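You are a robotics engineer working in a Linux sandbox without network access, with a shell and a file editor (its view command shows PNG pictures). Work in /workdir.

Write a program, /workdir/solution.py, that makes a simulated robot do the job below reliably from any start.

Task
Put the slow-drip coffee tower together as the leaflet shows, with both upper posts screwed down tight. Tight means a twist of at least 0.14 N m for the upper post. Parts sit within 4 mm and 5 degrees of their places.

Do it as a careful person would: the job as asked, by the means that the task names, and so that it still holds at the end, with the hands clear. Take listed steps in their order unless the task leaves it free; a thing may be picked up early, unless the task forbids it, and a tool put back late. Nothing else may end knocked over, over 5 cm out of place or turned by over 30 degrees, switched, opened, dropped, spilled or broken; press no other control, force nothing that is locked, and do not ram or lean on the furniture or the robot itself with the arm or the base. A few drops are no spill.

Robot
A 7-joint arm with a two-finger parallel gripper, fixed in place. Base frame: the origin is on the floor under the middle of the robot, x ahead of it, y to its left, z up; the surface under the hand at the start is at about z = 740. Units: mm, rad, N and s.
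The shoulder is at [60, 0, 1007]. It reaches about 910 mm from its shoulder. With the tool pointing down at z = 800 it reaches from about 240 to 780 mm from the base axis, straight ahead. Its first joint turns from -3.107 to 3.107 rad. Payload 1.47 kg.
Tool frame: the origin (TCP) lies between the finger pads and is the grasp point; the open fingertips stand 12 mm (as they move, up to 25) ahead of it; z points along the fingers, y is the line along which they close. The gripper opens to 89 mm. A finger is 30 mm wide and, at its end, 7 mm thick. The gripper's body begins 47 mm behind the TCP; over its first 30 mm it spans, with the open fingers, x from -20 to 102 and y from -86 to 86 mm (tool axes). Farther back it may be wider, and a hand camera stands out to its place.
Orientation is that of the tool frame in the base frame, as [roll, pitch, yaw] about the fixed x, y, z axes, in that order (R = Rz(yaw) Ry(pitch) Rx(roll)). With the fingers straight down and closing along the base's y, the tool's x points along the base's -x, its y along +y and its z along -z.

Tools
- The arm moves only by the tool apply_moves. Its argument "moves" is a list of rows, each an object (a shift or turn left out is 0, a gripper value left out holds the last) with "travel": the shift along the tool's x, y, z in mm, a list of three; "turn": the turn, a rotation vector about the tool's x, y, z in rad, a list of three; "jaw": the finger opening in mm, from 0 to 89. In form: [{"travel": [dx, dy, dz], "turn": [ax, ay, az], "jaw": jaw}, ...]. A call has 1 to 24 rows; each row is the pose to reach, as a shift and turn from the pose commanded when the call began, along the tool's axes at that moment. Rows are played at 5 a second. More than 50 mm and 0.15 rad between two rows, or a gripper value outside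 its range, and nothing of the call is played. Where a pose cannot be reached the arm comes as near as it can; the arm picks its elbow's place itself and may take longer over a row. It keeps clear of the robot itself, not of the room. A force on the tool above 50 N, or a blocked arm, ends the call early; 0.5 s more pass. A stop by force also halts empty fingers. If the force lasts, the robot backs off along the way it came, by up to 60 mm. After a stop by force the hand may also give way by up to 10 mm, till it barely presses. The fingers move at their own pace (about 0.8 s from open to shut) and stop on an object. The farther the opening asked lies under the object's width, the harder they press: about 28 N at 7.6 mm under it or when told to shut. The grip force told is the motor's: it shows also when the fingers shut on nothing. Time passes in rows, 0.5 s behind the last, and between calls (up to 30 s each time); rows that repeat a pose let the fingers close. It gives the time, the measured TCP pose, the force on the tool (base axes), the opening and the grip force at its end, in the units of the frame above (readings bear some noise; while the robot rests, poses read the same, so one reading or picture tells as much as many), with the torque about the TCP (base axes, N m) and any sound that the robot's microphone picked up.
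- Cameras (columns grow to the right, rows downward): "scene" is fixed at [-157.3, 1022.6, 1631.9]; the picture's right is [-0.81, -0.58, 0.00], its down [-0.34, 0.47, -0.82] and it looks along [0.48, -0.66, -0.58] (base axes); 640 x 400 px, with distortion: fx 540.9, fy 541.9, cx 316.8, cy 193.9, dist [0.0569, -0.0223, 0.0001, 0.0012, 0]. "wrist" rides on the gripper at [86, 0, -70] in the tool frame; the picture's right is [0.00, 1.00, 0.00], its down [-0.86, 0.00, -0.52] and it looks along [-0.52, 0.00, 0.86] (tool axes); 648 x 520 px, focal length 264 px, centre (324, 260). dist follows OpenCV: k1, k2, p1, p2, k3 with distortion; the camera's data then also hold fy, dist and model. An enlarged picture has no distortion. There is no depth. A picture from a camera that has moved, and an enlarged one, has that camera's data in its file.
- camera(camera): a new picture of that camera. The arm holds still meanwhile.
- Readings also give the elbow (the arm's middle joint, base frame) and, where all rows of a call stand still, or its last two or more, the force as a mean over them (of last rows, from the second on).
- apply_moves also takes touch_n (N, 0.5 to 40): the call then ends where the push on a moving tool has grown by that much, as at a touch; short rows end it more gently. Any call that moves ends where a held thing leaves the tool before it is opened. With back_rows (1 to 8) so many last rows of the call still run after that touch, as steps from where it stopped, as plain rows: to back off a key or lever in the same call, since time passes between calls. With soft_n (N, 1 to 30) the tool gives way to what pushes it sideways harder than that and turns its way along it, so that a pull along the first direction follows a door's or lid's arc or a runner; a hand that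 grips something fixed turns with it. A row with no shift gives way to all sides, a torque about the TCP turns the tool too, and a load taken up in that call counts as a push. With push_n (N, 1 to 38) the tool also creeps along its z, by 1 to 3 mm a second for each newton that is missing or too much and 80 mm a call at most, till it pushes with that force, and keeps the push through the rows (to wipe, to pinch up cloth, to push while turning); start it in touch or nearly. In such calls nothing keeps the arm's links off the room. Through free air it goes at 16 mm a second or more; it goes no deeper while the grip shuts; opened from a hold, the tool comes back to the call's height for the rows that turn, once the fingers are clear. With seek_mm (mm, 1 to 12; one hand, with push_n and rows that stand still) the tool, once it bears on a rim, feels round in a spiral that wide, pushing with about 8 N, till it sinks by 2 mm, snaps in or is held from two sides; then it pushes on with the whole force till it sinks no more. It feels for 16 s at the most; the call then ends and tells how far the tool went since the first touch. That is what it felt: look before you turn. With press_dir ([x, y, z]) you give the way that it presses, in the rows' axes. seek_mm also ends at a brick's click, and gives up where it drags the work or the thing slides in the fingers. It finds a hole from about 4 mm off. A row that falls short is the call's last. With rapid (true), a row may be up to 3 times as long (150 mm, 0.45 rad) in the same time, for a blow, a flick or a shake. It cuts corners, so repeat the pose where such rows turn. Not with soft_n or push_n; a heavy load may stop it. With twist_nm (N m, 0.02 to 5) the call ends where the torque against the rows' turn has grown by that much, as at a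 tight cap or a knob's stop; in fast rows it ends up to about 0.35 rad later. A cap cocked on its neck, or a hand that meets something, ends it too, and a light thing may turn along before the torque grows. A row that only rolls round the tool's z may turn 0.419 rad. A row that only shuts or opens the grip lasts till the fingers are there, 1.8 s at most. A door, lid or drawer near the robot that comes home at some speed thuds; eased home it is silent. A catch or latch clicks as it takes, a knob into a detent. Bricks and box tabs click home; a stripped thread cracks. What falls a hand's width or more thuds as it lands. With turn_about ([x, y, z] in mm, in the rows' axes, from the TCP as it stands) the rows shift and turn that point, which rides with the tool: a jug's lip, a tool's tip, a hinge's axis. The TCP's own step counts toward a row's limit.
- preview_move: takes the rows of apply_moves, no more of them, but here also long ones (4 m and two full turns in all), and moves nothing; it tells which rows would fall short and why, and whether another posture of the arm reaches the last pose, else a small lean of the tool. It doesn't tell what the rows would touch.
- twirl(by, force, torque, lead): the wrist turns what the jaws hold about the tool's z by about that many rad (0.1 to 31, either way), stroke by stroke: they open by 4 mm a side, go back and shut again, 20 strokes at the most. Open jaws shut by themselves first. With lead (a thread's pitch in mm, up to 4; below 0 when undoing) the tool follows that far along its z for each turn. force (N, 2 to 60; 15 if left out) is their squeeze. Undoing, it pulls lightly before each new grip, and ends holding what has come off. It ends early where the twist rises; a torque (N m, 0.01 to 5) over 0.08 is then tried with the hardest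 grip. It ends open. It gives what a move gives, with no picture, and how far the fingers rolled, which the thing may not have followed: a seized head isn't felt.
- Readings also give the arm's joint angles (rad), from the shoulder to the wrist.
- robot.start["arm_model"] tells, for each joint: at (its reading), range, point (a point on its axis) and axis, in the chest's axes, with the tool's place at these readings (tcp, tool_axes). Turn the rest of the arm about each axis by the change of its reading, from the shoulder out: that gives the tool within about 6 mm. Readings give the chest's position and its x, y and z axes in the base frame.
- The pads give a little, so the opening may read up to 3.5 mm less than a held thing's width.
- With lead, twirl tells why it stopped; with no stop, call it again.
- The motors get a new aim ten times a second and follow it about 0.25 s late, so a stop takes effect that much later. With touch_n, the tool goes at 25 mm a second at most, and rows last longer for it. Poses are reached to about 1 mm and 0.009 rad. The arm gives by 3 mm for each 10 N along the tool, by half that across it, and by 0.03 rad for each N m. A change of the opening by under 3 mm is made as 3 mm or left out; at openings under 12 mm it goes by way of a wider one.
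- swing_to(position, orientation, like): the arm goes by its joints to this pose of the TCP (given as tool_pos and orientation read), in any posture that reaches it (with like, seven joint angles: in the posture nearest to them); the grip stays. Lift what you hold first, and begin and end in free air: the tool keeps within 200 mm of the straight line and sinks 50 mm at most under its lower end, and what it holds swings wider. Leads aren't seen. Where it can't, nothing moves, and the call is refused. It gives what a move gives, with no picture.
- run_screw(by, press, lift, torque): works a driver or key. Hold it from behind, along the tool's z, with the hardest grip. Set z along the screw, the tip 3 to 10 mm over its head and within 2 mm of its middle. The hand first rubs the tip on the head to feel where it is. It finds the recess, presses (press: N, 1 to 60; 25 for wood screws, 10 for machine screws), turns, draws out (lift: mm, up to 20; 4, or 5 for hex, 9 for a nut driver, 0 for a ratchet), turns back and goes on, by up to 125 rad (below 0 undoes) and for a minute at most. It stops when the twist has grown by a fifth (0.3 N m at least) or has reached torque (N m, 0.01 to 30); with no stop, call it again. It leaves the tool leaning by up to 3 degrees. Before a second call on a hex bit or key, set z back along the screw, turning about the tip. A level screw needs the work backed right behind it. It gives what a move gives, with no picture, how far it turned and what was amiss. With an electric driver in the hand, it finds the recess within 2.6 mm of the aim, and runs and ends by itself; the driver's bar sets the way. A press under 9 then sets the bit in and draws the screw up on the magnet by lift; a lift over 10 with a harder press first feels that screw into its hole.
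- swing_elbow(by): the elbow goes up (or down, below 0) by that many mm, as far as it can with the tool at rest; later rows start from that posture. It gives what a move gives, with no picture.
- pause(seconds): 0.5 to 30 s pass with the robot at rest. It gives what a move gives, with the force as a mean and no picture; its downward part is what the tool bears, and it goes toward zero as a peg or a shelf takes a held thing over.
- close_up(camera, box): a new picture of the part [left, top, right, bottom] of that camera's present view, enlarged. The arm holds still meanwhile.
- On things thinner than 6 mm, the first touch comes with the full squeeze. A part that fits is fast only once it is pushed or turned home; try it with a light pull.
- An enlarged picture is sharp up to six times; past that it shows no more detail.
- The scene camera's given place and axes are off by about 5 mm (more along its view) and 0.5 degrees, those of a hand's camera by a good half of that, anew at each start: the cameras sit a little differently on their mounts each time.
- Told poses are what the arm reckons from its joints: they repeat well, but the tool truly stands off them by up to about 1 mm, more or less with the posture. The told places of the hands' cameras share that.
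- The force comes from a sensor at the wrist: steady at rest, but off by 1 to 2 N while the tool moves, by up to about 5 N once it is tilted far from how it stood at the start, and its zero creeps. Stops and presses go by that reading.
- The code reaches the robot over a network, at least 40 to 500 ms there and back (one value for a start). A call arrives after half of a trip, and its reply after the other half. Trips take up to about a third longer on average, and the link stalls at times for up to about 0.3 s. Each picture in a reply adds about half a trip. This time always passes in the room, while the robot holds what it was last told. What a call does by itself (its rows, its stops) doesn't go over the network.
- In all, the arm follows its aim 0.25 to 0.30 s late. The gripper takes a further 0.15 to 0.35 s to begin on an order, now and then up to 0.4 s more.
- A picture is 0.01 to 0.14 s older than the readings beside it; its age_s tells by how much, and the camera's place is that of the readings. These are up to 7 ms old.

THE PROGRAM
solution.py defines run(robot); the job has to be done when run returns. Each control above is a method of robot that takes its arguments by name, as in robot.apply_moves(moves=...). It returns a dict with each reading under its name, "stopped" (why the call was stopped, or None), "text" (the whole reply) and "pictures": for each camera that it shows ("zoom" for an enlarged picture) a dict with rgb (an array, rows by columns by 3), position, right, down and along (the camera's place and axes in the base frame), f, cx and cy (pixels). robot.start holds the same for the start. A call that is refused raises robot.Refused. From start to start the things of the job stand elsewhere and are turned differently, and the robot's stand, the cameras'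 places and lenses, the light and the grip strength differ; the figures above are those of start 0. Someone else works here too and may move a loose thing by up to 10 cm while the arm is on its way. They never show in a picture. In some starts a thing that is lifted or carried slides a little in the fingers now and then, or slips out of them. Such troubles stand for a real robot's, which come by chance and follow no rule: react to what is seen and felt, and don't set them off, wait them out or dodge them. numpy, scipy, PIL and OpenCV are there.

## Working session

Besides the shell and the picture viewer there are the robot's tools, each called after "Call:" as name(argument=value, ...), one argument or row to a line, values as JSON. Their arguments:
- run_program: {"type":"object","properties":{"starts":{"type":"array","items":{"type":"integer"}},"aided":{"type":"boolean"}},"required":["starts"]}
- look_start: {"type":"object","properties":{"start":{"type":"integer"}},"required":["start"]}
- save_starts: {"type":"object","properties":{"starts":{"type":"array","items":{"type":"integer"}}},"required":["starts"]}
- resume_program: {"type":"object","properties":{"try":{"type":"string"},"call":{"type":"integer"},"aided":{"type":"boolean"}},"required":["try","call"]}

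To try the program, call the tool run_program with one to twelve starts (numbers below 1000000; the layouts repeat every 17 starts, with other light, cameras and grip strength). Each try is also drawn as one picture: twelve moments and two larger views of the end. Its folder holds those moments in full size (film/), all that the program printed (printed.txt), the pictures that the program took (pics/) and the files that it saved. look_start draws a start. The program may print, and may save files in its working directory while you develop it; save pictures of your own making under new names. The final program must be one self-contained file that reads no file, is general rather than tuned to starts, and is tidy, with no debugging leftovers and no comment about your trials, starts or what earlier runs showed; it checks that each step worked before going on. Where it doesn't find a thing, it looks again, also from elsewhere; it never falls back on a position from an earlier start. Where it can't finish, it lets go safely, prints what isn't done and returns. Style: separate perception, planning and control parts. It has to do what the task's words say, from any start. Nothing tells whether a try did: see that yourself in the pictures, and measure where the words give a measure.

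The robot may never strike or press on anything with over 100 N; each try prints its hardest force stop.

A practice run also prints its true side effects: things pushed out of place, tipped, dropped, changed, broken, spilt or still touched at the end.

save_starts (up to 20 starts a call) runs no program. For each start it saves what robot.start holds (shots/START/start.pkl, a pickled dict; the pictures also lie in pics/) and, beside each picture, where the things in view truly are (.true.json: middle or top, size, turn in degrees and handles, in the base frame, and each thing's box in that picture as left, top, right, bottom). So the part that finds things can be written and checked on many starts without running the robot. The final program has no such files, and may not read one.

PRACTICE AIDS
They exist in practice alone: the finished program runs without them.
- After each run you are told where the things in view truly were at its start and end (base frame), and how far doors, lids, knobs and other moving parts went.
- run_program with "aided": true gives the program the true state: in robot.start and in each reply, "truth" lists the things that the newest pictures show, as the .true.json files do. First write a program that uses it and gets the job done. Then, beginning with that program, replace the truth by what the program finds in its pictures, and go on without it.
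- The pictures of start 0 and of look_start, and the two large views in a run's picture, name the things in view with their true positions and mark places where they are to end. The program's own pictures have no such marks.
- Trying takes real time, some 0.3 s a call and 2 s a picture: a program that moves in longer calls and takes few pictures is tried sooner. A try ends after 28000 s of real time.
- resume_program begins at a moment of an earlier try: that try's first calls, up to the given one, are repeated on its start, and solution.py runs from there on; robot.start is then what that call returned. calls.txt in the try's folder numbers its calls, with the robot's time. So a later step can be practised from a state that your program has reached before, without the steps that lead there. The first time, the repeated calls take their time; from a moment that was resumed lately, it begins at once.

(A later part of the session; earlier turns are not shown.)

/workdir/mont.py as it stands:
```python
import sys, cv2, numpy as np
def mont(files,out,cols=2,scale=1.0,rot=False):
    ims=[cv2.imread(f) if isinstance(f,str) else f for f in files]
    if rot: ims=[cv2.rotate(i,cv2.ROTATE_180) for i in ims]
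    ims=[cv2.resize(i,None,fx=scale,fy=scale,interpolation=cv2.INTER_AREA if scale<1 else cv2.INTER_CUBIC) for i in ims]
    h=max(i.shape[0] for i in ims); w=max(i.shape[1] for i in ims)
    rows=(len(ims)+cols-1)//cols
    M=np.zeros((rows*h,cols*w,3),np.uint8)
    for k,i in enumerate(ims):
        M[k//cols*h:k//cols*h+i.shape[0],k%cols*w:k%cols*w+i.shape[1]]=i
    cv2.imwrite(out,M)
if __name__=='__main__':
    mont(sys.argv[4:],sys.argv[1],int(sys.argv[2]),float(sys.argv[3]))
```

```bash
cd /workdir && cat src/5_planning.py src/6_control.py
```

```text
# ======================================================================================
# Planning: reach, room, grasps and routes
# ======================================================================================

STEP_SHIFT, STEP_TURN = 36.0, 0.125     # between two poses of a path
TIGHT, ROOMY = 1.5, 20.0                # the least clearance at a grasp or a seat, and on the way between them


def line(start, end, shift=STEP_SHIFT, turn=STEP_TURN):
    """Poses along the straight way from start to end, the start left out."""
    length = max(np.linalg.norm((end - start)[:3, 3]) / shift, np.linalg.norm(turn_of(end @ inverse(start))) / turn)
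    return [between(start, end, share) for share in np.linspace(0, 1, max(1, int(np.ceil(length))) + 1)[1:]]


def backed_off(tool, distance):
    return shifted(tool, -distance * tool[:3, 2])


class Kinematics:
    """The arm's joints, with the elbow kept in the upright plane through the shoulder."""

    FREE_JOINTS = [0, 1, 3, 4, 5, 6]

    def __init__(self, start):
        model, chest = start["arm_model"], pose(start["chest position"], np.array(start["chest axes"]).T)
        self.zero, self.home = np.array(model["at"]), tool_pose(start)
        self.pivots, self.axes = apply(chest, np.array(model["point"])), unit(model["axis"] @ chest[:3, :3].T)
        self.low, self.high = (np.array(model["range"]) + [0.2, -0.2]).T
        self.low[[1, 3]], self.high[3] = (-1.3, 0.7), 2.85
        self.shoulder = self.pivots[1]

    def forward(self, joints):
        """The tool's pose, and a point on each joint's axis with the direction of that axis."""
        frame, pivots, axes = np.eye(4), [], []
        for pivot, axis, angle in zip(self.pivots, self.axes, joints - self.zero):
            pivots.append(apply(frame, pivot))
            axes.append(frame[:3, :3] @ axis)
            turn = rotation(axis * angle)
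            frame = frame @ pose(pivot - turn @ pivot, turn)
        return frame @ self.home, np.array(pivots), np.array(axes)

    def solve(self, tool, near=None):
        """Joint angles for a pose of the tool, or None if it is out of reach."""
        if near is None:
            near = np.array([heading(backed_off(tool, 200)[:3, 3] - self.shoulder), 0.1, 0, 1.6, 0, 1.3, 0])
            offset = inverse(self.forward(near)[0]) @ tool
            near[6] = np.arctan2(offset[1, 0] - offset[0, 1], offset[0, 0] + offset[1, 1])
        joints = np.clip(near, self.low, self.high)
        for _ in range(25):
            reached, pivots, axes = self.forward(joints)
            error = np.r_[(tool - reached)[:3, 3] / 300, cv2.Rodrigues(tool[:3, :3] @ reached[:3, :3].T)[0][:, 0]]
            if np.abs(error).max() < 1e-3:
                return joints
            slopes = np.c_[np.cross(axes, reached[:3, 3] - pivots) / 300, axes][self.FREE_JOINTS]
            change = slopes @ np.linalg.solve(slopes.T @ slopes + 1e-3 * np.eye(6), error)
            joints[self.FREE_JOINTS] += change / max(1.0, 2 * np.abs(change).max())
            joints = np.clip(joints, self.low, self.high)
        return None

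    def underside(self, joints):
        """Points under the forearm and the wrist."""
        elbow, _, wrist, flange = self.forward(joints)[1][3:]
        spine = np.vstack([np.linspace(elbow, wrist, 12), np.linspace(wrist, flange, 5)])
        return (spine[:, None] + np.vstack([circle(55, -30, 25)[0], circle(25, -62, 25)[0]])).reshape(-1, 3)


class Terrain:
    """The height of whatever is on and round the table, as seen from above."""

    CELL, MARGINS = PLAN_CELL / 3, (TIGHT, 3.0, 5.0, 8.0, 13.0, ROOMY)

    def __init__(self, table, things):
        self.heights = np.kron(table.height + table.surroundings, np.ones((3, 3))).astype(np.float32)
        for points in (thing.points for thing in things):
            np.maximum.at(self.heights, self.cells(points), points[:, 2])
        self.heights = cv2.morphologyEx(self.heights, cv2.MORPH_CLOSE, np.ones((3, 3), np.uint8))
        self.grown, heights, done = {}, self.heights, 0
        for margin in self.MARGINS:
            heights = cv2.dilate(heights, disc(round(margin / self.CELL) - done))
            self.grown[margin], done = heights + margin, round(margin / self.CELL)

    def cells(self, points):
        whole = ((points[..., :2] - FLOOR_PLAN[0, 0, :2]) / self.CELL + 1.5).astype(int)
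        whole = np.clip(whole, 0, np.array(self.heights.shape) - 1)
        return whole[..., 0], whole[..., 1]

    def room(self, points):
        """The widest of the margins that all these points keep, or 0."""
        cells, kept = self.cells(points), 0.0
        for margin in self.MARGINS:
            if (points[:, 2] < self.grown[margin][cells]).any():
                break
            kept = margin
        return kept


@dataclass(eq=False)
class Hold:
    """A way to have a part in the fingers."""

    kind: Kind
    frame: np.ndarray       # the part's pose in the tool frame
    width: float
    cost: float = 0.0

    @cached_property
    def points(self):
        return apply(self.frame, self.kind.shape.points)

    @property
    def depth(self):
        """How far the hand has to back off for the fingers to be clear of the part."""
        return fingertip(self.width) - self.points[np.abs(self.points[:, 0]) < 30, 2].min() + 8

    def tool_for(self, frame, like):
        """The tool's pose that puts the part in this frame, spun about its axis to stay nearest to another pose."""
        held = like @ self.frame
        if self.kind.round:
            frame = pose(frame[:3, 3], held[:3, :3] @ axes_along(frame[:3, 2] @ held[:3, :3]))
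        elif frame[:3, 0] @ held[:3, 0] < 0:
            frame = frame @ turned(np.pi * UP)
        return frame @ inverse(self.frame)

    @cached_property
    def fits(self):
        """Whether the hand can slide onto the part, and touches it with the pads alone even if a little off."""
        def gap(opening, shift):
            return self.kind.shape.distance(apply(inverse(self.frame), hand_points(opening) + shift)).min()

        return (all(gap(self.width + 1.6, off * self.frame[:3, 2]) > 0.3 for off in (-2.2, 2.2))
                and all(gap(self.width + 6, -back * UP) > 1.7 for back in (0, 6, 12, 20)))


@cache
def holds(kind):
    """The ways to hold a kind of part, the best first: square, deep and in the middle of the pads."""
    found = {}
    offsets = (0, -7, 7, -11, 11) if kind.round else (0, -25, 25, -50, 50, -75, 75)
    for (width, low, high), degrees, offset in product(kind.grips, range(-90, 91, 15), offsets):
        pitch, tip = np.radians(degrees), fingertip(width)
        axes = rotation(pitch * Y) @ rotation(np.pi * Y)
        lowest = max(low, high - 30) if abs(degrees) < 50 else low
        for height, inset in product(spread(lowest + 3, high - 3, 12), (3.5, 5.5, 7.5, 11, 17)):
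            aside = offset * X if kind.round else axes @ (offset * X)
            hold = Hold(kind, pose(aside + (tip - inset) * UP - height * axes[:, 2], axes), width)
            strip = lattice([0] if kind.round else np.arange(-124, 125, 4), [0], np.arange(low + 0.25, high, 0.5))
            x, _, z = apply(hold.frame, strip).T
            on_pad = (np.abs(x) < 13.5) & (z < tip - 1.2) & (z > tip - 38)
            contact = 0.5 * on_pad.sum() * (1 if kind.round else 0.3)
            if contact >= 6.5:
                hold.cost = (1.2 * abs(pitch) + 14 / min(contact, 24) + abs(x[on_pad].mean()) / 15
                             + abs(offset) / 40 * (not kind.round) + 0.3 * (width != kind.grips[0][0]))
                found.setdefault((width, degrees, *np.round(hold.frame[:3, 3] / 1.5)), hold)
    return sorted(found.values(), key=lambda hold: hold.cost)


@dataclass
class Stance:
    """A pose of the tool at a grasp or a seat, and how wide the fingers open there."""

    tool: np.ndarray
    opening: float
    cost: float


@dataclass
class Transfer:
    hold: Hold
    pick: Stance
    place: Stance

    @property
    def cost(self):
        return self.hold.cost + self.pick.cost + self.place.cost


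class Planner:
    def __init__(self, kinematics):
        self.kinematics = kinematics

    def reaches(self, tool, terrain):
        joints = self.kinematics.solve(tool)
        return joints is not None and terrain.room(self.kinematics.underside(joints)) >= 8

    def stance(self, frame, hold, terrain, rise, limit=np.inf):
        """The best stance for a part with this pose and hold, from which the hand can also rise so far."""
        if hold.kind.round:
            frame = pose(frame[:3, 3], axes_along(frame[:3, 2]))
            spins = heading(frame[:3, 2]) + np.arange(24) * np.pi / 12
            attitudes = [turned(spin * UP) for spin in spins]
        else:
            attitudes = [np.eye(4), turned(np.pi * UP)]
        options = []
        for attitude in attitudes:
            tool = frame @ attitude @ inverse(hold.frame)
            outward = unit((tool[:3, 3] - self.kinematics.shoulder) * [1, 1, 0])
            cost = 0.5 * (1 - tool[:3, 0] @ unit(outward + UP)) + (1 + tool[2, 2]) * (1.5 - outward @ tool[:3, 2])
            cost += abs(tool[2, 1])
            if tool[2, 2] < 0.05 and cost < limit:
                for gap, dearer in ((6, 0), (3.5, 0.6)):
                    hand = hand_points(hold.width, hold.width + 2 * gap)
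                    room = terrain.room(apply(tool, hand[::9])) and terrain.room(apply(tool, hand))
                    room = room and min(room, terrain.room(apply(backed_off(tool, hold.depth), hand)))
                    if room:
                        options.append(Stance(tool, hold.width + 2 * gap, cost + dearer + 5 / room))
                    if room >= 8:
                        break
        for option in sorted(options, key=lambda option: option.cost):
            if option.cost < limit and all(self.reaches(tool, terrain) for tool in (
                    shifted(option.tool, rise * UP), option.tool, backed_off(option.tool, hold.depth))):
                return option
        return None

    def transfer(self, part, seat, terrain):
        """The best way to take a part to its seat, or None."""
        best, least = None, np.inf
        for hold in holds(part.kind):
            pick = hold.cost + 0.8 < least and hold.fits and self.stance(
                part.frame, hold, terrain, 22, least - hold.cost - 0.4)
            place = pick and self.stance(seat, hold, terrain, part.kind.entry + 12, least - hold.cost - pick.cost)
            if place:
                best = Transfer(hold, pick, place)
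                least = best.cost
        return best

    def climb(self, tool, body, terrain):
        """Poses straight above the tool, drawn in where the arm is too short, with their joint angles."""
        inward = unit((self.kinematics.shoulder - tool[:3, 3]) * [1, 1, 0])
        ladder, joints = [], None
        for _ in range(14):
            for draw in (0, 10, 22, 35):
                rung = shifted(tool, 25 * UP * bool(ladder) + draw * inward)
                joints = self.kinematics.solve(rung, ladder[-1][1] if ladder else None)
                if joints is not None and (not draw or not ladder or terrain.room(apply(rung, body)) >= 3):
                    break
            else:
                return ladder
            tool = rung
            ladder.append((tool, joints))
        return ladder

    def route(self, start, goal, body, terrain):
        """The way up from the start, over all that is in the way and down to the goal, or None.

        Its legs are the rise, the crossing, the fall, and the last stretch down, where room is short.
        """
        up, down = self.climb(start, body, terrain), self.climb(goal, body, terrain)
        clear = [next((k for k, (tool, _) in enumerate(ladder) if terrain.room(apply(tool, body)) >= ROOMY), None)
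                 for ladder in (up, down)]
        if None in clear:
            return None
        for height in np.arange(0, 400, 25) + min(up[clear[0]][0][2, 3], down[clear[1]][0][2, 3]):
            top = [max(first, sum(tool[2, 3] < height for tool, _ in ladder[:-1]))
                   for first, ladder in zip(clear, (up, down))]
            crossing = self.arc(up[top[0]][1], down[top[1]][1], body, terrain)
            if crossing:
                rise, fall = ([tool for tool, _ in ladder[:k + 1]] for ladder, k in zip((up, down), top))
                return rise[1:], crossing, fall[clear[1]:-1][::-1], fall[:clear[1]][::-1]
        return None

    def arc(self, start, end, body, terrain):
        """The tool's poses as the joints turn evenly from start to end, or None if that way isn't clear."""
        poses = []
        for joints in np.linspace(start, end, 2 + int(np.abs(end - start) @ [40, 40, 0, 30, 12, 14, 9])):
            poses.append(self.kinematics.forward(joints)[0])
            if terrain.room(apply(poses[-1], body)) < ROOMY or terrain.room(self.kinematics.underside(joints)) < 8:
                return None
        return poses

    def aimed(self, eye, target, mount):
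        """The tool's pose that puts the camera at the eye, with the target in view ahead of the fingers."""
        outward = level(heading(eye - self.kinematics.shoulder))
        side, ray = np.cross(UP, outward), unit(target - eye)
        ray = unit(ray - 0.7 * (ray @ side) * side)
        across = unit(np.cross(ray, outward))
        axes = np.c_[np.cross(across, ray), across, ray] @ rotation(0.24 * Y)
        return pose(eye - axes @ mount[:3, 3], axes)

    def vantage(self, target, bearing, distance, mount, terrain):
        """A pose for a slanting look at the target from about that bearing (0 is from beyond it), or None."""
        options = product(np.arange(-4, 5) * 0.35, (0.62, 0.4, 0.2), (0, 60, 130, 220))
        for turn, slant, farther in sorted(options, key=lambda option: np.abs(option) @ [1, -3, 1 / 150]):
            away = level(heading(target - self.kinematics.shoulder) + bearing + turn)
            eye = target + (distance + farther) * (np.sin(slant) * away + np.cos(slant) * UP)
            tool = self.aimed(eye, target, mount)
            if terrain.room(apply(tool, hand_points(WIDEST_OPENING))) >= ROOMY and self.reaches(tool, terrain):
                return tool
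        return None

    def lookouts(self, tool, body, held, target, sight_from, terrain, others, last=None):
        """Two poses near the tool's and turned like it, from which the camera sees the target from apart."""
        options, probes = [], target.probes
        asides = [np.zeros(3)] + [far * level(heading(tool[:3, 1]) + k * np.pi / 4) for far in (50, 100) for k in range(8)]
        for aside, rise in product(asides, (20, 60, 110, 170)):
            candidate = shifted(tool, aside + rise * UP)
            if terrain.room(apply(candidate, body[::5])) >= ROOMY:
                sight = sight_from(candidate)
                shown = probes[sight.shows(probes, others)]
                if held:
                    shown = shown[~Thing(held.kind, candidate @ held.frame).hides(shown, sight.eye, glass_too=True)]
                if len(shown) > 3:
                    options.append((len(shown) / np.linalg.norm(sight.eye - target.middle) ** 0.5, candidate))
        chosen = [] if last is None else [last]
        while len(chosen) < 2:
            rays = [sight_from(candidate).eye - target.middle for candidate in chosen]
            options.sort(key=lambda option: -option[0] * np.prod(
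                [min(angle_between(ray, sight_from(option[1]).eye - target.middle), 0.55) for ray in rays]))
            best = next((candidate for _, candidate in options if self.reaches(candidate, terrain)
                         and terrain.room(apply(candidate, body)) >= ROOMY), None)
            if best is None:
                break
            chosen.insert(0, best)
        return chosen


# ======================================================================================
# Control
# ======================================================================================

class Trouble(Exception):
    """Something has not gone as planned."""


class Arm:
    """The robot's moves and the hand's readings.

    Rows count from the pose last commanded, which the hand only reaches to within a millimetre. That pose,
    the aim, is reckoned from the rows sent and from the readings since the last stop.
    """

    def __init__(self, robot):
        self.robot = robot
        self.note(robot.start)
        self.reckon()

    def note(self, reply):
        self.tool, self.joints = tool_pose(reply), np.array(reply["joint angles"])
        self.opening, self.force = reply["opening"], np.array(reply["wrist_force"])
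        return reply

    def reckon(self, sent=None):
        if sent is None or self.off_by(sent) > 3:
            self.aim, self.readings = self.tool, 1
        else:
            self.readings = min(self.readings + 1, 8)
            self.aim = between(sent, self.tool, 1 / self.readings)

    def off_by(self, target):
        """How far the hand is from a pose, at its worst within a finger's length."""
        error = inverse(self.tool) @ target
        return np.linalg.norm(error[:3, 3]) + 60 * np.linalg.norm(turn_of(error))

    def play(self, poses, **options):
        """Plays the poses as rows; gives why they were stopped, if they were."""
        while poses:
            batch, poses = poses[:24], poses[24:]
            steps = [inverse(self.aim) @ target for target in batch]
            rows = [{"travel": step[:3, 3].tolist(), "turn": turn_of(step).tolist()} for step in steps]
            stopped = self.note(self.robot.apply_moves(moves=rows, **options))["stopped"]
            self.reckon(None if stopped else batch[-1])
            if stopped or (poses and self.off_by(batch[-1]) > 8):
                return stopped or "the arm lags behind"
        return None

    def follow(self, path):
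        """Goes along a path through free air, easing in and out."""
        if not path:
            return
        fine = [tool for a, b in zip([self.aim] + path, path) for tool in line(a, b, STEP_SHIFT / 8, STEP_TURN / 8)]
        rows = [fine[k] for k in range(min(3, len(fine) - 1), len(fine) - 3, 8)] + fine[-3:-2] + fine[-1:]
        stopped = self.play(rows)
        if stopped or self.off_by(path[-1]) > 15:
            raise Trouble(f"a move fell short ({stopped})")

    def feel(self, path, step=5.0, touch=6.0):
        """Goes slowly along a path; tells whether a touch stopped it."""
        rows = [tool for a, b in zip([self.aim] + path, path) for tool in line(a, b, step, 0.04)]
        return self.play(rows, touch_n=touch) is not None

    def lower(self, home):
        """Lowers the hand till it bears on something, giving way to lead-ins; tells how far short of home it is."""
        goal, short = shifted(home, -4 * UP), np.inf
        while True:
            self.feel([goal], 1.5, 5)
            before, short = short, (self.tool - home)[2, 3]
            if short < 1.5 or short > before - 0.7:
                return short
            goal[:2, 3] = self.tool[:2, 3]

    def jaw(self, opening):
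        self.note(self.robot.apply_moves(moves=[{"jaw": float(opening)}]))

    def swing(self, tool, joints):
        angles = Rotation.from_matrix(tool[:3, :3]).as_euler("xyz")
        try:
            self.note(self.robot.swing_to(position=tool[:3, 3].tolist(), orientation=angles.tolist(), like=joints.tolist()))
            self.reckon()
        except self.robot.Refused:
            self.unwind()
            self.follow([tool])

    def unwind(self):
        """Rolls the wrist back to the middle of its range."""
        self.follow([self.aim @ turned(-share * self.joints[6] * UP) for share in (0.5, 1.0)])

    def raise_elbow(self):
        if abs(np.sin(self.joints[1]) * np.sin(self.joints[2])) > 0.3:
            self.note(self.robot.swing_elbow(by=200.0))
            self.reckon()

    def twirl(self, **arguments):
        reply = self.note(self.robot.twirl(**arguments))
        self.reckon()
        return reply


class Camera:
    """The hand camera."""

    def __init__(self, robot, arm):
        self.robot, self.arm, self.correction = robot, arm, np.eye(4)
        picture = robot.start["pictures"]["wrist"]
        self.mount = inverse(arm.tool) @ camera_pose(picture)
        self.focal, self.centre = picture["f"], np.array([picture["cx"], picture["cy"]])
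        self.size = np.array(picture["rgb"].shape[1::-1])

    def sight_from(self, tool):
        return Sight(tool @ self.mount @ self.correction, self.focal, self.centre, self.size, tool, self.arm.opening)

    def whole(self, aim):
        picture = self.robot.camera(camera="wrist")["pictures"]["wrist"]
        return View(picture, self.mount, self.correction, self.arm.opening, aim)

    def close_up(self, points, border):
        """An enlarged picture of these points and so many mm round them."""
        sight, aim = self.sight_from(self.arm.tool), points.mean(0)
        pixels, border = sight.project(points), border * self.focal / max(sight.depth(aim), 30)
        low, high = (np.clip(corner, 0, self.size) for corner in (pixels.min(0) - border, pixels.max(0) + border))
        extent = self.size * np.clip(((high - low) / self.size).max(), 0.2, 1)
        corner = np.clip((low + high - extent) / 2, 0, self.size - extent)
        picture = self.robot.close_up(camera="wrist", box=[*corner.tolist(), *(corner + extent).tolist()])
        return View(picture["pictures"]["zoom"], self.mount, self.correction, self.arm.opening, aim)
```

```bash
cd /workdir && cat src/7_job.py
```

```text
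# ======================================================================================
# The job
# ======================================================================================

TIGHTENING_TORQUE, THREAD_PITCH, THREAD_LENGTH = 0.22, 1.0, 5.0
SEATED_WITHIN, UPRIGHT_WITHIN = 3.0, np.radians(4)
HOVER, MOST_TROUBLES = 7.0, 25


class Workplace:
    """What is known to be where."""

    def __init__(self):
        self.steps, self.table, self.base = leaflet(), None, None
        self.boards, self.loose, self.placed = [], [], {}

    def things(self, *but):
        return [thing for thing in (self.base, *self.boards, *self.loose, *self.placed.values())
                if thing is not None and thing not in but]

    def near(self, thing):
        return [other for other in self.things(thing) if other.distance(thing.middle) < 130 + thing.kind.shape.radius]

    def terrain(self, *but):
        return Terrain(self.table, self.things(*but))

    def missing(self, kind):
        return 2 - sum(thing.kind is kind for thing in self.things())

    def bearer(self, step):
        return self.placed.get(step.support, self.base)

    def seat(self, step):
        """Where the step's part belongs, going by what bears it."""
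        along, height = (step.support.along, step.support.height) if step.support in self.placed else (0, 0)
        return self.bearer(step).frame @ pose([step.along - along, 0, step.height - height])

    def is_seated(self, step, part):
        off = part.middle - Thing(step.kind, self.seat(step)).middle
        return np.linalg.norm(off) < SEATED_WITHIN + THREAD_LENGTH * (step.kind is POST) and angle_between(
            part.axis, UP) < UPRIGHT_WITHIN

    def burdens(self, part):
        """The loose parts that lie on this one."""
        return [other for other in self.loose if other is not part and other.middle[2] > part.middle[2]
                and part.distance(other.points - 3 * UP).min() < min(0, part.distance(other.points).min() - 1)]

    def move_tower(self, frame):
        if frame[:3, 0] @ self.base.frame[:3, 0] < 0:
            frame = frame @ turned(np.pi * UP)
        motion = frame @ inverse(self.base.frame)
        for thing in (self.base, *self.placed.values()):
            thing.frame = motion @ thing.frame

    def review(self, views):
        """Brings all this up to date from new views: refits what is there, strikes what is gone and seeks it."""
        base = self.table.confirm(self.base, views, self.near(self.base))
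        for base in [base] if base else self.table.find(BASE, 1, views, []):
            self.move_tower(base.frame)
        self.boards = [self.table.confirm(board, views, self.near(board)) or board for board in self.boards]
        hints = []
        for thing in self.loose + list(self.placed.values()):
            seen = self.table.confirm(thing, views, self.near(thing))
            if seen:
                thing.frame = seen.frame
            else:
                hints.append(thing)
        self.loose = [thing for thing in self.loose if thing not in hints]
        self.placed = {step: thing for step, thing in self.placed.items() if thing not in hints}
        for kind in filter(self.missing, PARTS):
            spots = [thing.middle + (thing.points[:, 2].min() - thing.middle[2]) * UP for thing in hints if thing.kind is kind]
            if kind is POST:
                pegs = [apply(board.frame, np.array([BOARDS[board.kind] * PEG[0], PEG[1], 0])) for board in self.boards]
                spots += [peg for peg in pegs if all(thing.distance(peg + 50 * UP) > 0 for thing in self.loose)]
            found = self.table.find(kind, self.missing(kind), views, self.things(), spots)
            self.loose += found
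            if kind is SHELF and len(self.boards) < 2:
                boards = [self.table.board_under(shelf, views) for shelf in found]
                self.boards += [board for board in boards if board.score > 0.6 * FOUND]
        for step in self.steps:
            parts = [self.placed.pop(step)] if step in self.placed else []
            self.loose += parts
            for part in parts or [part for part in self.loose if part.kind is step.kind]:
                if self.is_seated(step, part) and step.support in (None, *self.placed):
                    part.frame = Hold(part.kind, np.eye(4), 0).tool_for(part.frame, self.seat(step))
                    self.loose.remove(part)
                    self.placed[step] = part
                    break


class Job:
    def __init__(self, robot):
        self.arm, self.kinematics, self.place = Arm(robot), Kinematics(robot.start), Workplace()
        self.camera, self.planner = Camera(robot, self.arm), Planner(self.kinematics)
        self.hold, self.taken_from, self.focus, self.tight = None, None, None, set()

    # ---- getting about

    def body(self):
        """Points on the hand and on what it holds, in the tool frame."""
        hand = hand_points(round(self.arm.opening))
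        return np.vstack([hand, self.hold.points]) if self.hold else hand

    def go(self, goal):
        """Takes the hand, with what it holds, over everything in the way to a pose."""
        route = self.planner.route(self.arm.aim, goal, self.body(), self.place.terrain())
        if route is None:
            raise Trouble("there is no clear way for the hand")
        rise, crossing, fall, last = route
        self.arm.follow(rise)
        self.arm.follow(crossing)
        self.arm.raise_elbow()
        self.arm.follow(fall)
        if last and self.arm.feel(last):
            raise Trouble("the hand met something on its way down")

    def high_above(self, angle):
        """A pose for a wide view in that direction from the robot, and the spot that it looks at."""
        foot = self.kinematics.shoulder * [1, 1, 0] + NOMINAL_TABLE * UP
        target = foot + 540 * level(angle)
        return self.planner.aimed(foot + 440 * level(angle) + 540 * UP, target, self.camera.mount), target

    def withdraw(self):
        """Takes the hand up and away from everything."""
        tool = self.high_above(heading(self.arm.tool[:3, 3] - self.kinematics.shoulder))[0]
        try:
            self.go(tool)
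        except Trouble:
            self.arm.feel([shifted(self.arm.aim, max(0, tool[2, 3] - 60 - self.arm.aim[2, 3]) * UP)], touch=10)
            self.arm.swing(tool, self.kinematics.solve(tool))

    # ---- looking

    def overview(self, headings):
        """Whole pictures from high above."""
        views = []
        for angle in np.radians(headings):
            tool, target = self.high_above(angle)
            if views:
                self.arm.follow([tool])
            else:
                self.arm.swing(tool, self.kinematics.solve(tool))
            views.append(self.camera.whole(target))
        return views

    def look_round(self, points, bearings, distance, border):
        """Pictures of these points from several sides."""
        views, target = [], (points.min(0) + points.max(0)) / 2
        if (self.arm.tool[:3, 3] - target) @ np.cross(UP, target) < 0:
            bearings = bearings[::-1]
        for bearing in bearings:
            tool = self.planner.vantage(target, bearing, distance, self.camera.mount, self.place.terrain())
            if tool is not None:
                self.go(tool)
                views.append(self.camera.close_up(points, border))
        return views

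    def look_at(self, thing, tool, last=None):
        """Refits a thing from two close pictures, taken with the hand near this pose and turned like it."""
        views, others = [], self.place.near(thing)
        for lookout in self.planner.lookouts(tool, self.body(), self.hold, thing, self.camera.sight_from,
                                             self.place.terrain(), others, last):
            self.go(lookout)
            views.append(self.camera.close_up(thing.points, 15))
            if self.hold:
                views[-1].mask(Thing(self.hold.kind, self.arm.tool @ self.hold.frame))
        seen = measure(thing, views, others)
        if seen is None:
            self.focus = thing.middle
            self.place.table.refuted.append(Thing(thing.kind, thing.frame))
            raise Trouble(f"a {thing.kind.name} is not where it was")
        return seen

    def get_bearings(self):
        """Finds the table, the base and the boards, and calibrates the camera on the base."""
        place, wide = self.place, []
        for headings in ((-25, 0, 25, 50, 75), (62, 37, 12, -12, -37, -62)):
            wide += self.overview(headings)
            place.table = Table(wide)
            bases = place.table.find(BASE, 1, wide, [])
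            if bases:
                break
        else:
            raise Trouble("the base is nowhere to be seen")
        place.base, views = bases[0], []
        for spin in (-2.2, -0.75, 0.75, 2.2):
            axes = rotation((heading(place.base.middle) + spin) * UP) @ rotation(np.pi * X)
            self.go(pose(place.base.frame[:3, 3] + 235 * UP, axes))
            views.append(self.camera.close_up(place.base.points, 12))
        views += self.look_round(place.base.points, (1.5, np.pi, -1.5), 270, 12) + wide
        place.base = calibrate(place.base, views)[0]
        place.base, self.camera.correction = calibrate(place.base, views, self.feel_plate() - PLATE)
        place.table.height = place.base.frame[2, 3]
        place.table.trace(wide)
        place.loose = place.table.find(SHELF, 2, wide, [place.base])
        boards = [place.table.board_under(shelf, wide) for shelf in place.loose]
        place.boards = [board for board in boards if board.score > 0.6 * FOUND]

    def feel_plate(self):
        """The height of the base's plate, from a light touch with the shut fingers."""
        base = self.place.base.frame
        across = base[:3, 1] * np.sign(base[:3, 1] @ base[:3, 3])
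        tool = pose(base[:3, 3] + (PLATE + fingertip(0)) * UP, rotation(heading(across) * UP) @ rotation(np.pi * X))
        self.arm.jaw(0)
        self.go(shifted(tool, 8 * UP))
        touched = self.arm.feel([shifted(tool, -8 * UP)], 1.0, 4)
        height = self.arm.tool[2, 3] - fingertip(0)
        self.arm.feel([shifted(self.arm.aim, 20 * UP)])
        if not touched:
            raise Trouble("the base's plate is not where it was seen")
        return height

    def survey(self):
        """Looks over the work area, ever more widely, till every part has been found."""
        place = self.place
        usual = [(zone.middle - 15 * place.table.back, 230) for zone in (place.base, *place.boards)]
        rounds = [(usual, 0.0), (place.table.zones(), 0.4), (usual, -0.5)]
        for zones, turn in rounds if self.focus is None else [([(self.focus, 160)], 0.0)] + rounds:
            views = []
            for middle, radius in sorted(zones, key=lambda zone: heading(zone[0])):
                area = circle(radius, place.table.height + 15, 50)[0] + middle * [1, 1, 0]
                views += self.look_round(area, np.array([1.15, 2.45, -2.45, -1.15]) + turn, 140 + 1.3 * radius, 0)
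            place.review(views)
            if not any(map(place.missing, PARTS)):
                break
        self.focus = None

    # ---- handling parts

    def take(self, part, transfer):
        hold, tool, opening = transfer.hold, transfer.pick.tool, transfer.pick.opening
        self.arm.jaw(opening)
        seen = self.look_at(part, shifted(tool, hold.depth * UP), backed_off(tool, hold.depth + 12))
        tool, part.frame = seen.frame @ inverse(part.frame) @ tool, seen.frame
        self.focus = part.middle
        if self.arm.feel([backed_off(tool, hold.depth), tool]):
            if self.arm.off_by(tool) > 4:
                self.let_go(opening, hold.depth)
                raise Trouble(f"the fingers met something beside a {part.kind.name}")
            self.arm.play([backed_off(self.arm.aim, 1.5)])
        grasped = inverse(self.arm.tool) @ part.frame
        self.arm.jaw(0)
        self.hold = Hold(part.kind, shifted(grasped, -apply(grasped, part.kind.shape.middle)[1] * Y), hold.width)
        if not self.holding() or self.arm.feel([shifted(self.arm.aim, 22 * UP)], touch=15):
            self.let_go(opening, hold.depth)
            raise Trouble(f"a {part.kind.name} could not be lifted")
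        self.place.loose.remove(part)
        self.taken_from = part, Stance(tool, opening, 0)

    def holding(self):
        return self.hold is not None and abs(self.arm.opening - self.hold.width) < 3.5

    def let_go(self, opening, depth):
        self.hold = None
        self.arm.jaw(opening)
        self.arm.feel([backed_off(self.arm.aim, depth + 12)])

    def check_hold(self):
        """Sees how the part sits in the fingers now; tells whether it has slid."""
        if not self.holding():
            raise Trouble(f"a {self.hold.kind.name} has slipped out of the fingers")
        held = Thing(self.hold.kind, self.arm.tool @ self.hold.frame)
        seen = refit_in_hand(held, self.camera.close_up(held.points, 22))
        self.hold = Hold(seen.kind, inverse(self.arm.tool) @ seen.frame, self.hold.width)
        return np.linalg.norm(seen.points - held.points, axis=1).max() > 2.5

    def put(self, step, stance):
        """Seats the held part."""
        place, above = self.place, (step.kind.entry + HOVER) * UP
        for _ in range(3):
            bearer = place.bearer(step)
            seen = self.look_at(bearer, shifted(stance.tool, above))
            if bearer is place.base:
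                place.move_tower(seen.frame)
            bearer.frame = seen.frame
            for look in range(5):
                if self.check_hold():
                    stance = self.planner.stance(place.seat(step), self.hold, place.terrain(), above[2])
                    if stance is None:
                        raise Trouble(f"a {step.kind.name} has slid too far in the fingers")
                elif look:
                    break
                self.go(shifted(self.hold.tool_for(place.seat(step), stance.tool), above))
            home = self.hold.tool_for(place.seat(step), stance.tool)
            self.arm.feel([shifted(home, above)])
            if self.arm.lower(home) < SEATED_WITHIN + THREAD_LENGTH * (step.kind is POST) and self.holding():
                break
            self.arm.feel([shifted(self.arm.aim, above)], touch=15)
        else:
            raise Trouble(f"a {step.kind.name} does not go into its place")
        part = Thing(step.kind, place.seat(step))
        place.placed[step], self.focus = part, part.middle
        self.let_go(stance.opening, self.hold.depth)
        seen = refine(part, [self.camera.close_up(part.points, 12)], RESTING, place.near(part), CLOSE_REACHES)
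        if seen.score < FOUND or not place.is_seated(step, seen):
            raise Trouble(f"a {step.kind.name} does not sit right")
        part.frame = seen.frame

    def put_back(self):
        """Sets the held part down where it came from."""
        part, stance = self.taken_from
        self.check_hold()
        home = self.hold.tool_for(part.frame, stance.tool)
        self.go(shifted(home, 22 * UP))
        self.arm.lower(home)
        self.let_go(stance.opening, self.hold.depth)
        self.place.loose.append(part)

    def fit(self, step):
        """Takes a part of the step's kind to its seat."""
        place, seat = self.place, self.place.seat(step)
        parts = [part for part in place.loose if part.kind is step.kind]
        for part in sorted(parts, key=lambda part: (len(place.burdens(part)), np.linalg.norm(part.middle - seat[:3, 3]))):
            transfer = self.planner.transfer(part, seat, place.terrain(part))
            if transfer:
                self.take(part, transfer)
                return self.put(step, transfer.place)
        raise Trouble(f"no {step.kind.name} can be reached" if parts else f"no {step.kind.name} is to be found")

    def tighten(self, step):
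        """Screws an upper post down till it takes the torque, and sees that it has come down on the shelf."""
        place, post, hold = self.place, self.place.placed[step], holds(POST)[0]
        stance = self.planner.stance(place.seat(step), hold, place.terrain(post), hold.depth)
        if stance is None:
            raise Trouble("there is no room to turn a post")
        self.arm.jaw(stance.opening)
        self.go(backed_off(stance.tool, hold.depth + 12))
        self.focus = post.middle
        blocked = self.arm.feel([backed_off(stance.tool, THREAD_LENGTH)])
        resists = not blocked and any("twist" in (self.arm.twirl(
            by=31.0, force=15.0, torque=TIGHTENING_TORQUE, lead=THREAD_PITCH)["stopped"] or "") for _ in range(4))
        self.let_go(stance.opening, hold.depth + 10)
        self.arm.unwind()
        seen = self.look_at(post, self.arm.aim)
        if not resists or np.linalg.norm(seen.frame[:3, 3] - place.seat(step)[:3, 3]) > SEATED_WITHIN:
            raise Trouble("a post is not screwed down")
        post.frame = seen.frame
        self.tight.add(step)

    # ---- the whole

    def pending(self):
        self.tight &= set(self.place.placed)
        return [step for step in self.place.steps
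                if step not in (self.tight if step.kind is POST else self.place.placed)]

    def inspect_tower(self):
        """Looks the finished tower over from all round."""
        points = np.vstack([thing.points[::20] for thing in (self.place.base, *self.place.placed.values())])
        self.place.review(self.look_round(points, (1.0, 2.0, np.pi, -2.0, -1.0), 330, 12))

    def recover(self):
        """Empties the hand and finds out how things lie now."""
        if self.holding():
            self.put_back()
        elif self.hold:
            self.hold, self.focus = None, self.arm.tool[:3, 3]
        self.withdraw()
        self.survey()

    def assemble(self):
        self.get_bearings()
        self.survey()
        troubles, recovered = 0, True
        while troubles < MOST_TROUBLES and self.pending():
            try:
                if not recovered:
                    self.recover()
                recovered, step = True, self.pending()[0]
                if step in self.place.placed:
                    self.tighten(step)
                else:
                    self.fit(step)
                if not self.pending():
                    self.inspect_tower()
            except Trouble as trouble:
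                self.report(trouble)
                troubles, recovered = troubles + 1, False
        self.withdraw()

    def report(self, trouble):
        print(f"Trouble: {trouble}.")


def run(robot):
    job = Job(robot)
    job.assemble()
    pending = job.pending()
    print("Not done: " + ", ".join(step.kind.name for step in pending) if pending else "The tower is complete.")
```

```bash
cd /workdir && cat debug.py dev.py t13.py t14.py
```

```text
# ---- development hooks
import pickle, time, traceback, os
np.set_printoptions(precision=2, suppress=True, linewidth=170)
LOG = open("log.txt", "w"); SHOTS = []; JOB = []; DEPTH = [0]; DUMPS = []
def log(*a):
    print(f"[{JOB[0].arm.time if JOB else 0:.0f} {time.process_time():.0f} c{CALLS[0]}]", *a, file=LOG, flush=True)
CALLS = [0]
def wrap(cls, name):
    def deco(f):
        orig = getattr(cls, name)
        setattr(cls, name, lambda *a, **k: f(orig, *a, **k))
    return deco
def gwrap(name):
    def deco(f):
        orig = globals()[name]
        globals()[name] = lambda *a, **k: f(orig, *a, **k)
    return deco
@wrap(Job, "__init__")
def _(orig, self, robot):
    orig(self, robot); JOB.append(self)
@wrap(Arm, "note")
def _(orig, self, reply):
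    self.time = reply["time_s"]; self.reply = reply; CALLS[0] += bool(JOB)
    st = reply["stopped"]
    extra = [l for l in reply["text"].split("\n") if l.split(":")[0] not in ("time_s", "tool_pos", "orientation", "wrist_force", "mean force", "moment", "opening", "finger_force", "joint angles", "elbow", "chest position", "chest axes", "stopped", "joints allow a turn about the tool's z of") and not l.endswith("can: row 1")]
    if JOB and (extra or (st and "by as much as was asked" not in st)): log("  NOTE:", st, extra, reply["wrist_force"], reply["tool_pos"], reply["opening"])
    return orig(self, reply)
@wrap(View, "__init__")
def _(orig, self, picture, mount, correction, opening, aim):
    orig(self, picture, mount, correction, opening, aim); self.number = len(SHOTS); CALLS[0] += 1
    j = JOB[0]
    SHOTS.append({**{k: v for k, v in picture.items() if k != "rgb"}, "mount": mount, "opening": opening, "aim": aim, "q": j.arm.joints, "hold": j.hold and (j.hold.kind.name, j.hold.frame)})
def brief(t): return f"{t.kind.name} {t.middle.round(1)} tilt {np.degrees(angle_between(t.axis, UP)):.1f} score {t.score:.2f}"
def pack(t): return (t.kind.name, BOARDS.get(t.kind, 0), t.frame, t.score)
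def state():
    j = JOB[0]; w = j.place
    return dict(correction=j.camera.correction, table={**w.table.__dict__, "refuted": []}, base=pack(w.base), boards=[pack(t) for t in w.boards], loose=[pack(t) for t in w.loose],
                placed=[(s.kind.name, s.along, s.height, pack(t)) for s, t in w.placed.items()], mount=j.camera.mount, tight=[s.along for s in j.tight])
FITS = []
def dump(name, **more):
    pickle.dump(dict(shots=SHOTS, fits=FITS, start={k: v for k, v in JOB[0].arm.robot.start.items() if k != "pictures"}, **state(), **more), open(name, "wb"))
@wrap(Workplace, "review")
def _(orig, self, views):
    n = len(DUMPS); DUMPS.append(n); dump(f"before{n}.pkl", views=[v.number for v in views]); known = self.things()
    orig(self, views); log(f"review {n} views {views[0].number}-{views[-1].number} base", self.base.frame[:3, 3], "mount", JOB[0].camera.correction[:3, 3], "missing", [k.name for k in PARTS if self.missing(k)])
    for t in self.things():
        if t not in known and t.kind not in BOARDS or n == 0: log("    new", brief(t))
    for t in known:
        if t not in self.things() and t.kind not in BOARDS: log("    gone", brief(t))
    if n == 0: dump("survey.pkl")
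@wrap(Table, "confirm")
def _(orig, self, thing, views, others):
    r = orig(self, thing, views, others)
    if r is not thing and thing in JOB[0].place.placed.values(): log("    confirm", brief(thing), "->", r and f"{r.middle - thing.middle} {r.score:.2f}")
    return r
def diff(a, b): return f"d {b.middle - a.middle} {np.degrees(turn_of(b.frame @ inverse(a.frame))).round(1)} score {b.score:.2f}"
@gwrap("measure")
def _(orig, thing, views, others):
    r = orig(thing, views, others); FITS.append(("measure", [v.number for v in views], pack(r or thing), [pack(o) for o in others]))
    log("    measure", thing.kind.name, [v.number for v in views], r and diff(thing, r)); return r
@gwrap("refit_in_hand")
def _(orig, held, view):
    r = orig(held, view); FITS.append(("hand", [view.number], pack(r), [pack(held)])); R = view.tool[:3, :3]
    big = np.linalg.norm(r.points - held.points, axis=1).max() > 2.5
    log("    SLID" if big else "    hand", view.number, f"d {(r.middle - held.middle) @ R} {np.degrees(turn_of(r.frame @ inverse(held.frame)) @ R).round(1)} score {r.score:.2f}"); return r
@wrap(Workplace, "is_seated")
def _(orig, self, step, part):
    r = orig(self, step, part)
    if step in self.placed: log("    seated", r, diff(Thing(step.kind, self.seat(step)), part))
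    return r
@wrap(Job, "fit")
def _(orig, self, step):
    log("STEP", step.kind.name, step.along); return orig(self, step)
@wrap(Job, "take")
def _(orig, self, part, tr):
    h = tr.hold; log(f"  take {brief(part)} costs {h.cost:.1f} {tr.pick.cost:.1f} {tr.place.cost:.1f} foot {h.frame[:3, 3]} ax {h.frame[:3, 2]}")
    orig(self, part, tr); log("    taken", self.arm.opening)
@wrap(Arm, "lower")
def _(orig, self, home):
    a, c = (self.tool - home)[:3, 3], CALLS[0]; r = orig(self, home); log("    lower from", a, "to", (self.tool - home)[:3, 3], "calls", CALLS[0] - c, self.opening); return r
@wrap(Job, "feel_plate")
def _(orig, self):
    r = orig(self); log("plate felt", round(r - PLATE, 2), "seen", self.place.base.frame[2, 3].round(2)); return r
@wrap(Job, "report")
def _(orig, self, trouble):
    log("TROUBLE", trouble, self.arm.tool[:3, 3], self.arm.opening); DUMPS.append(0); dump(f"trouble{len(DUMPS)}.pkl")
    TROUBLES.append(str(trouble))
    if len(TROUBLES) > 7 or (len(TROUBLES) > 2 and len(set(TROUBLES[-3:])) == 1): raise RuntimeError("too many troubles")
TROUBLES = []
_run = run
def run(robot):
    try: _run(robot)
    except Exception: log(traceback.format_exc()); print(traceback.format_exc()[-120:])
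    finally: dump("end.pkl"); log("end"); print(len(TROUBLES), "troubles")
import glob, pickle, json, time, sys, os
os.environ.setdefault('OPENBLAS_NUM_THREADS','1')
for _f in sorted(glob.glob('/workdir/src/[0-9]_*.py')): exec(compile(open(_f).read(),_f,'exec'))
from mont import mont
np.set_printoptions(precision=2,suppress=True,linewidth=170)
_a=np.arcsin(0.5172); MOUNT=pose([85.65,0,-70.35],np.c_[[0,1,0],[-np.cos(_a),0,-np.sin(_a)],[-np.sin(_a),0,np.cos(_a)]])
def mkview(p,M=np.eye(4),dist=400):
    v=View(p,MOUNT,M,p.get('opening',88.7),p['aim'] if 'aim' in p else np.array(p['position'])+dist*np.array(p['along'])); v.rgb=p['rgb']; return v
def load(s):
    V,T,S=pickle.load(open(f'/workdir/data/v{s}.pkl','rb')); return dict(V),T,S
def geo(name):
    p=json.load(open(f'/workdir/geo/{name}.json')); p['rgb']=cv2.imread(f'/workdir/geo/{name}.png')[...,::-1]; return p
def overlay(view,things,scale=1,others=(),masked=True,dot=10):
    im=cv2.resize(view.rgb[...,::-1],None,fx=scale,fy=scale,interpolation=cv2.INTER_CUBIC)
    for t in things:
        P,_,w=view.outline(t,150 if t.kind.round else 300,others)
        for (u,v),ww in zip((view.project(P)+0.5)*scale-0.5,w): cv2.circle(im,(int(u*16),int(v*16)),dot,(0,255,0) if ww>.9 else (255,0,255),-1,cv2.LINE_AA,4)
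    return im
def crop(view,thing,size=300,margin=1.25,**k):
    c=view.project(thing.middle); r=thing.kind.shape.radius*margin*view.focal/view.depth(thing.middle); s=size/2/r
    im=overlay(view,[thing],s,**k) if s<4 else overlay(view,[thing],4,**k); s=min(s,4)
    im=cv2.getRectSubPix(im,(int(2*r*s),)*2,tuple(float(x) for x in (c+.5)*s-.5)); return cv2.resize(im,(size,size))
KINDS={'tower base':BASE,'drip server':SERVER,'server funnel':FUNNEL,'grounds cylinder':CYLINDER,'drip spreader':SPREADER,'drip valve':VALVE,'water globe':GLOBE,'globe lid':LID,'post finial':FINIAL,'tower shelf':SHELF}
BYNAME={k.name:k for k in PARTS+(BASE,STAND)}
def unpack(p): return Thing([k for k,h in BOARDS.items() if h==p[1]][0] if p[0]=='board' else BYNAME[p[0]],p[2],p[3])
class Run:
    def __init__(s,d,name='end'):
        s.d=d=glob.glob(f'/workdir/runs/*{d}')[-1]; s.__dict__.update(pickle.load(open(f'{d}/{name}.pkl','rb')))
        s.files=sorted((f for f in glob.glob(d+'/pics/*.png') if not os.path.basename(f).startswith('000')),key=lambda f:int(os.path.basename(f).split('_')[0]))
        t=Table.__new__(Table); t.__dict__.update(s.table); s.table=t
        s.base=unpack(s.base); s.boards=[unpack(p) for p in s.boards]; s.loose=[unpack(p) for p in s.loose]; s.placed=[unpack(p[3]) for p in s.placed]
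    def view(s,n,M=None):
        p=dict(s.shots[n]); p['rgb']=cv2.imread(s.files[n])[...,::-1]
        v=View(p,p['mount'],s.correction if M is None else M,p['opening'],p['aim']); v.rgb=p['rgb']; return v
from dev import *
r=Run(sys.argv[1],'survey')
class R: start=r.start
kin=Kinematics(r.start); pl=Planner(kin)
j=Workplace(); j.table,j.base,j.boards,j.loose,j.placed,j.hold=r.table,r.base,r.boards,r.loose,{},None
def sf(op): return lambda tool: Sight(tool@MOUNT,264,np.array([324,260.]),np.array([648,520]),tool,op)
for stage in [leaflet()]:
    for step in stage:
        t0=time.time(); seat=j.seat(step)
        parts=sorted((p for p in j.loose if p.kind is step.kind),key=lambda p:np.linalg.norm(p.middle-seat[:3,3]))
        if not parts: print('none',step.kind.name); j.placed[step]=Thing(step.kind,seat); continue
        part=parts[0]; tr=pl.transfer(part,seat,j.terrain(part)); t1=time.time()
        if tr is None: print('NO PLAN',step.kind.name,part.middle)
        else:
            h=tr.hold; T=tr.pick.tool
            L1=pl.lookouts(shifted(T,h.depth*UP),hand_points(round(tr.pick.opening)),None,part,sf(tr.pick.opening),j.terrain(),j.near(part),backed_off(T,h.depth+12))
            P=tr.place.tool; b=j.bearer(step)
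            L2=pl.lookouts(shifted(P,(step.kind.entry+7)*UP),np.vstack([hand_points(round(h.width)),h.points]),h,b,sf(h.width),j.terrain(part),j.near(b))
            print(f'{step.kind.name:9} c {h.cost:.1f} {tr.pick.cost:.1f} {tr.place.cost:.1f} foot {h.frame[:3,3]} ax {h.frame[:3,2]} pick z{T[:3,2]} x{heading(T[:3,0]):.1f} op {tr.pick.opening:.0f} place z{P[:3,2]} x{heading(P[:3,0]):.1f} op {tr.place.opening:.0f}',[(inverse(T)@l)[:3,3].round() for l in L1],[(inverse(P)@l)[:3,3].round() for l in L2],f'{t1-t0:.1f} {time.time()-t1:.1f}')
        j.loose.remove(part); j.placed[step]=Thing(step.kind,seat)
from dev import *
r=Run(sys.argv[1],'survey'); V=[r.view(n) for n in range(12,24)]
things=[r.base]+r.boards+r.loose
for t in things:
    oth=[o for o in things if o is not t and o.distance(t.middle)<150]
    vs=sorted(V,key=lambda v:np.linalg.norm(v.aim-t.middle)-1e4*v.shows(t.middle[None])[0])[:4]
    f=refine(t,vs,FREE if t.kind.round else STANDING,oth,(2,1.5,1))
    singles=[refine(f,[v],leeway((1,1,1),(1e-4,)*3),oth,(1.5,1)) for v in vs]
    print(f'{t.kind.name:9} {t.score:.2f} -> {f.score:.2f} d {f.middle-t.middle}', ' '.join(f'{s.score:.2f}/{np.linalg.norm(s.middle-f.middle):.1f}' for s in singles), [round(v.focal/v.depth(t.middle),2) for v in vs])
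```

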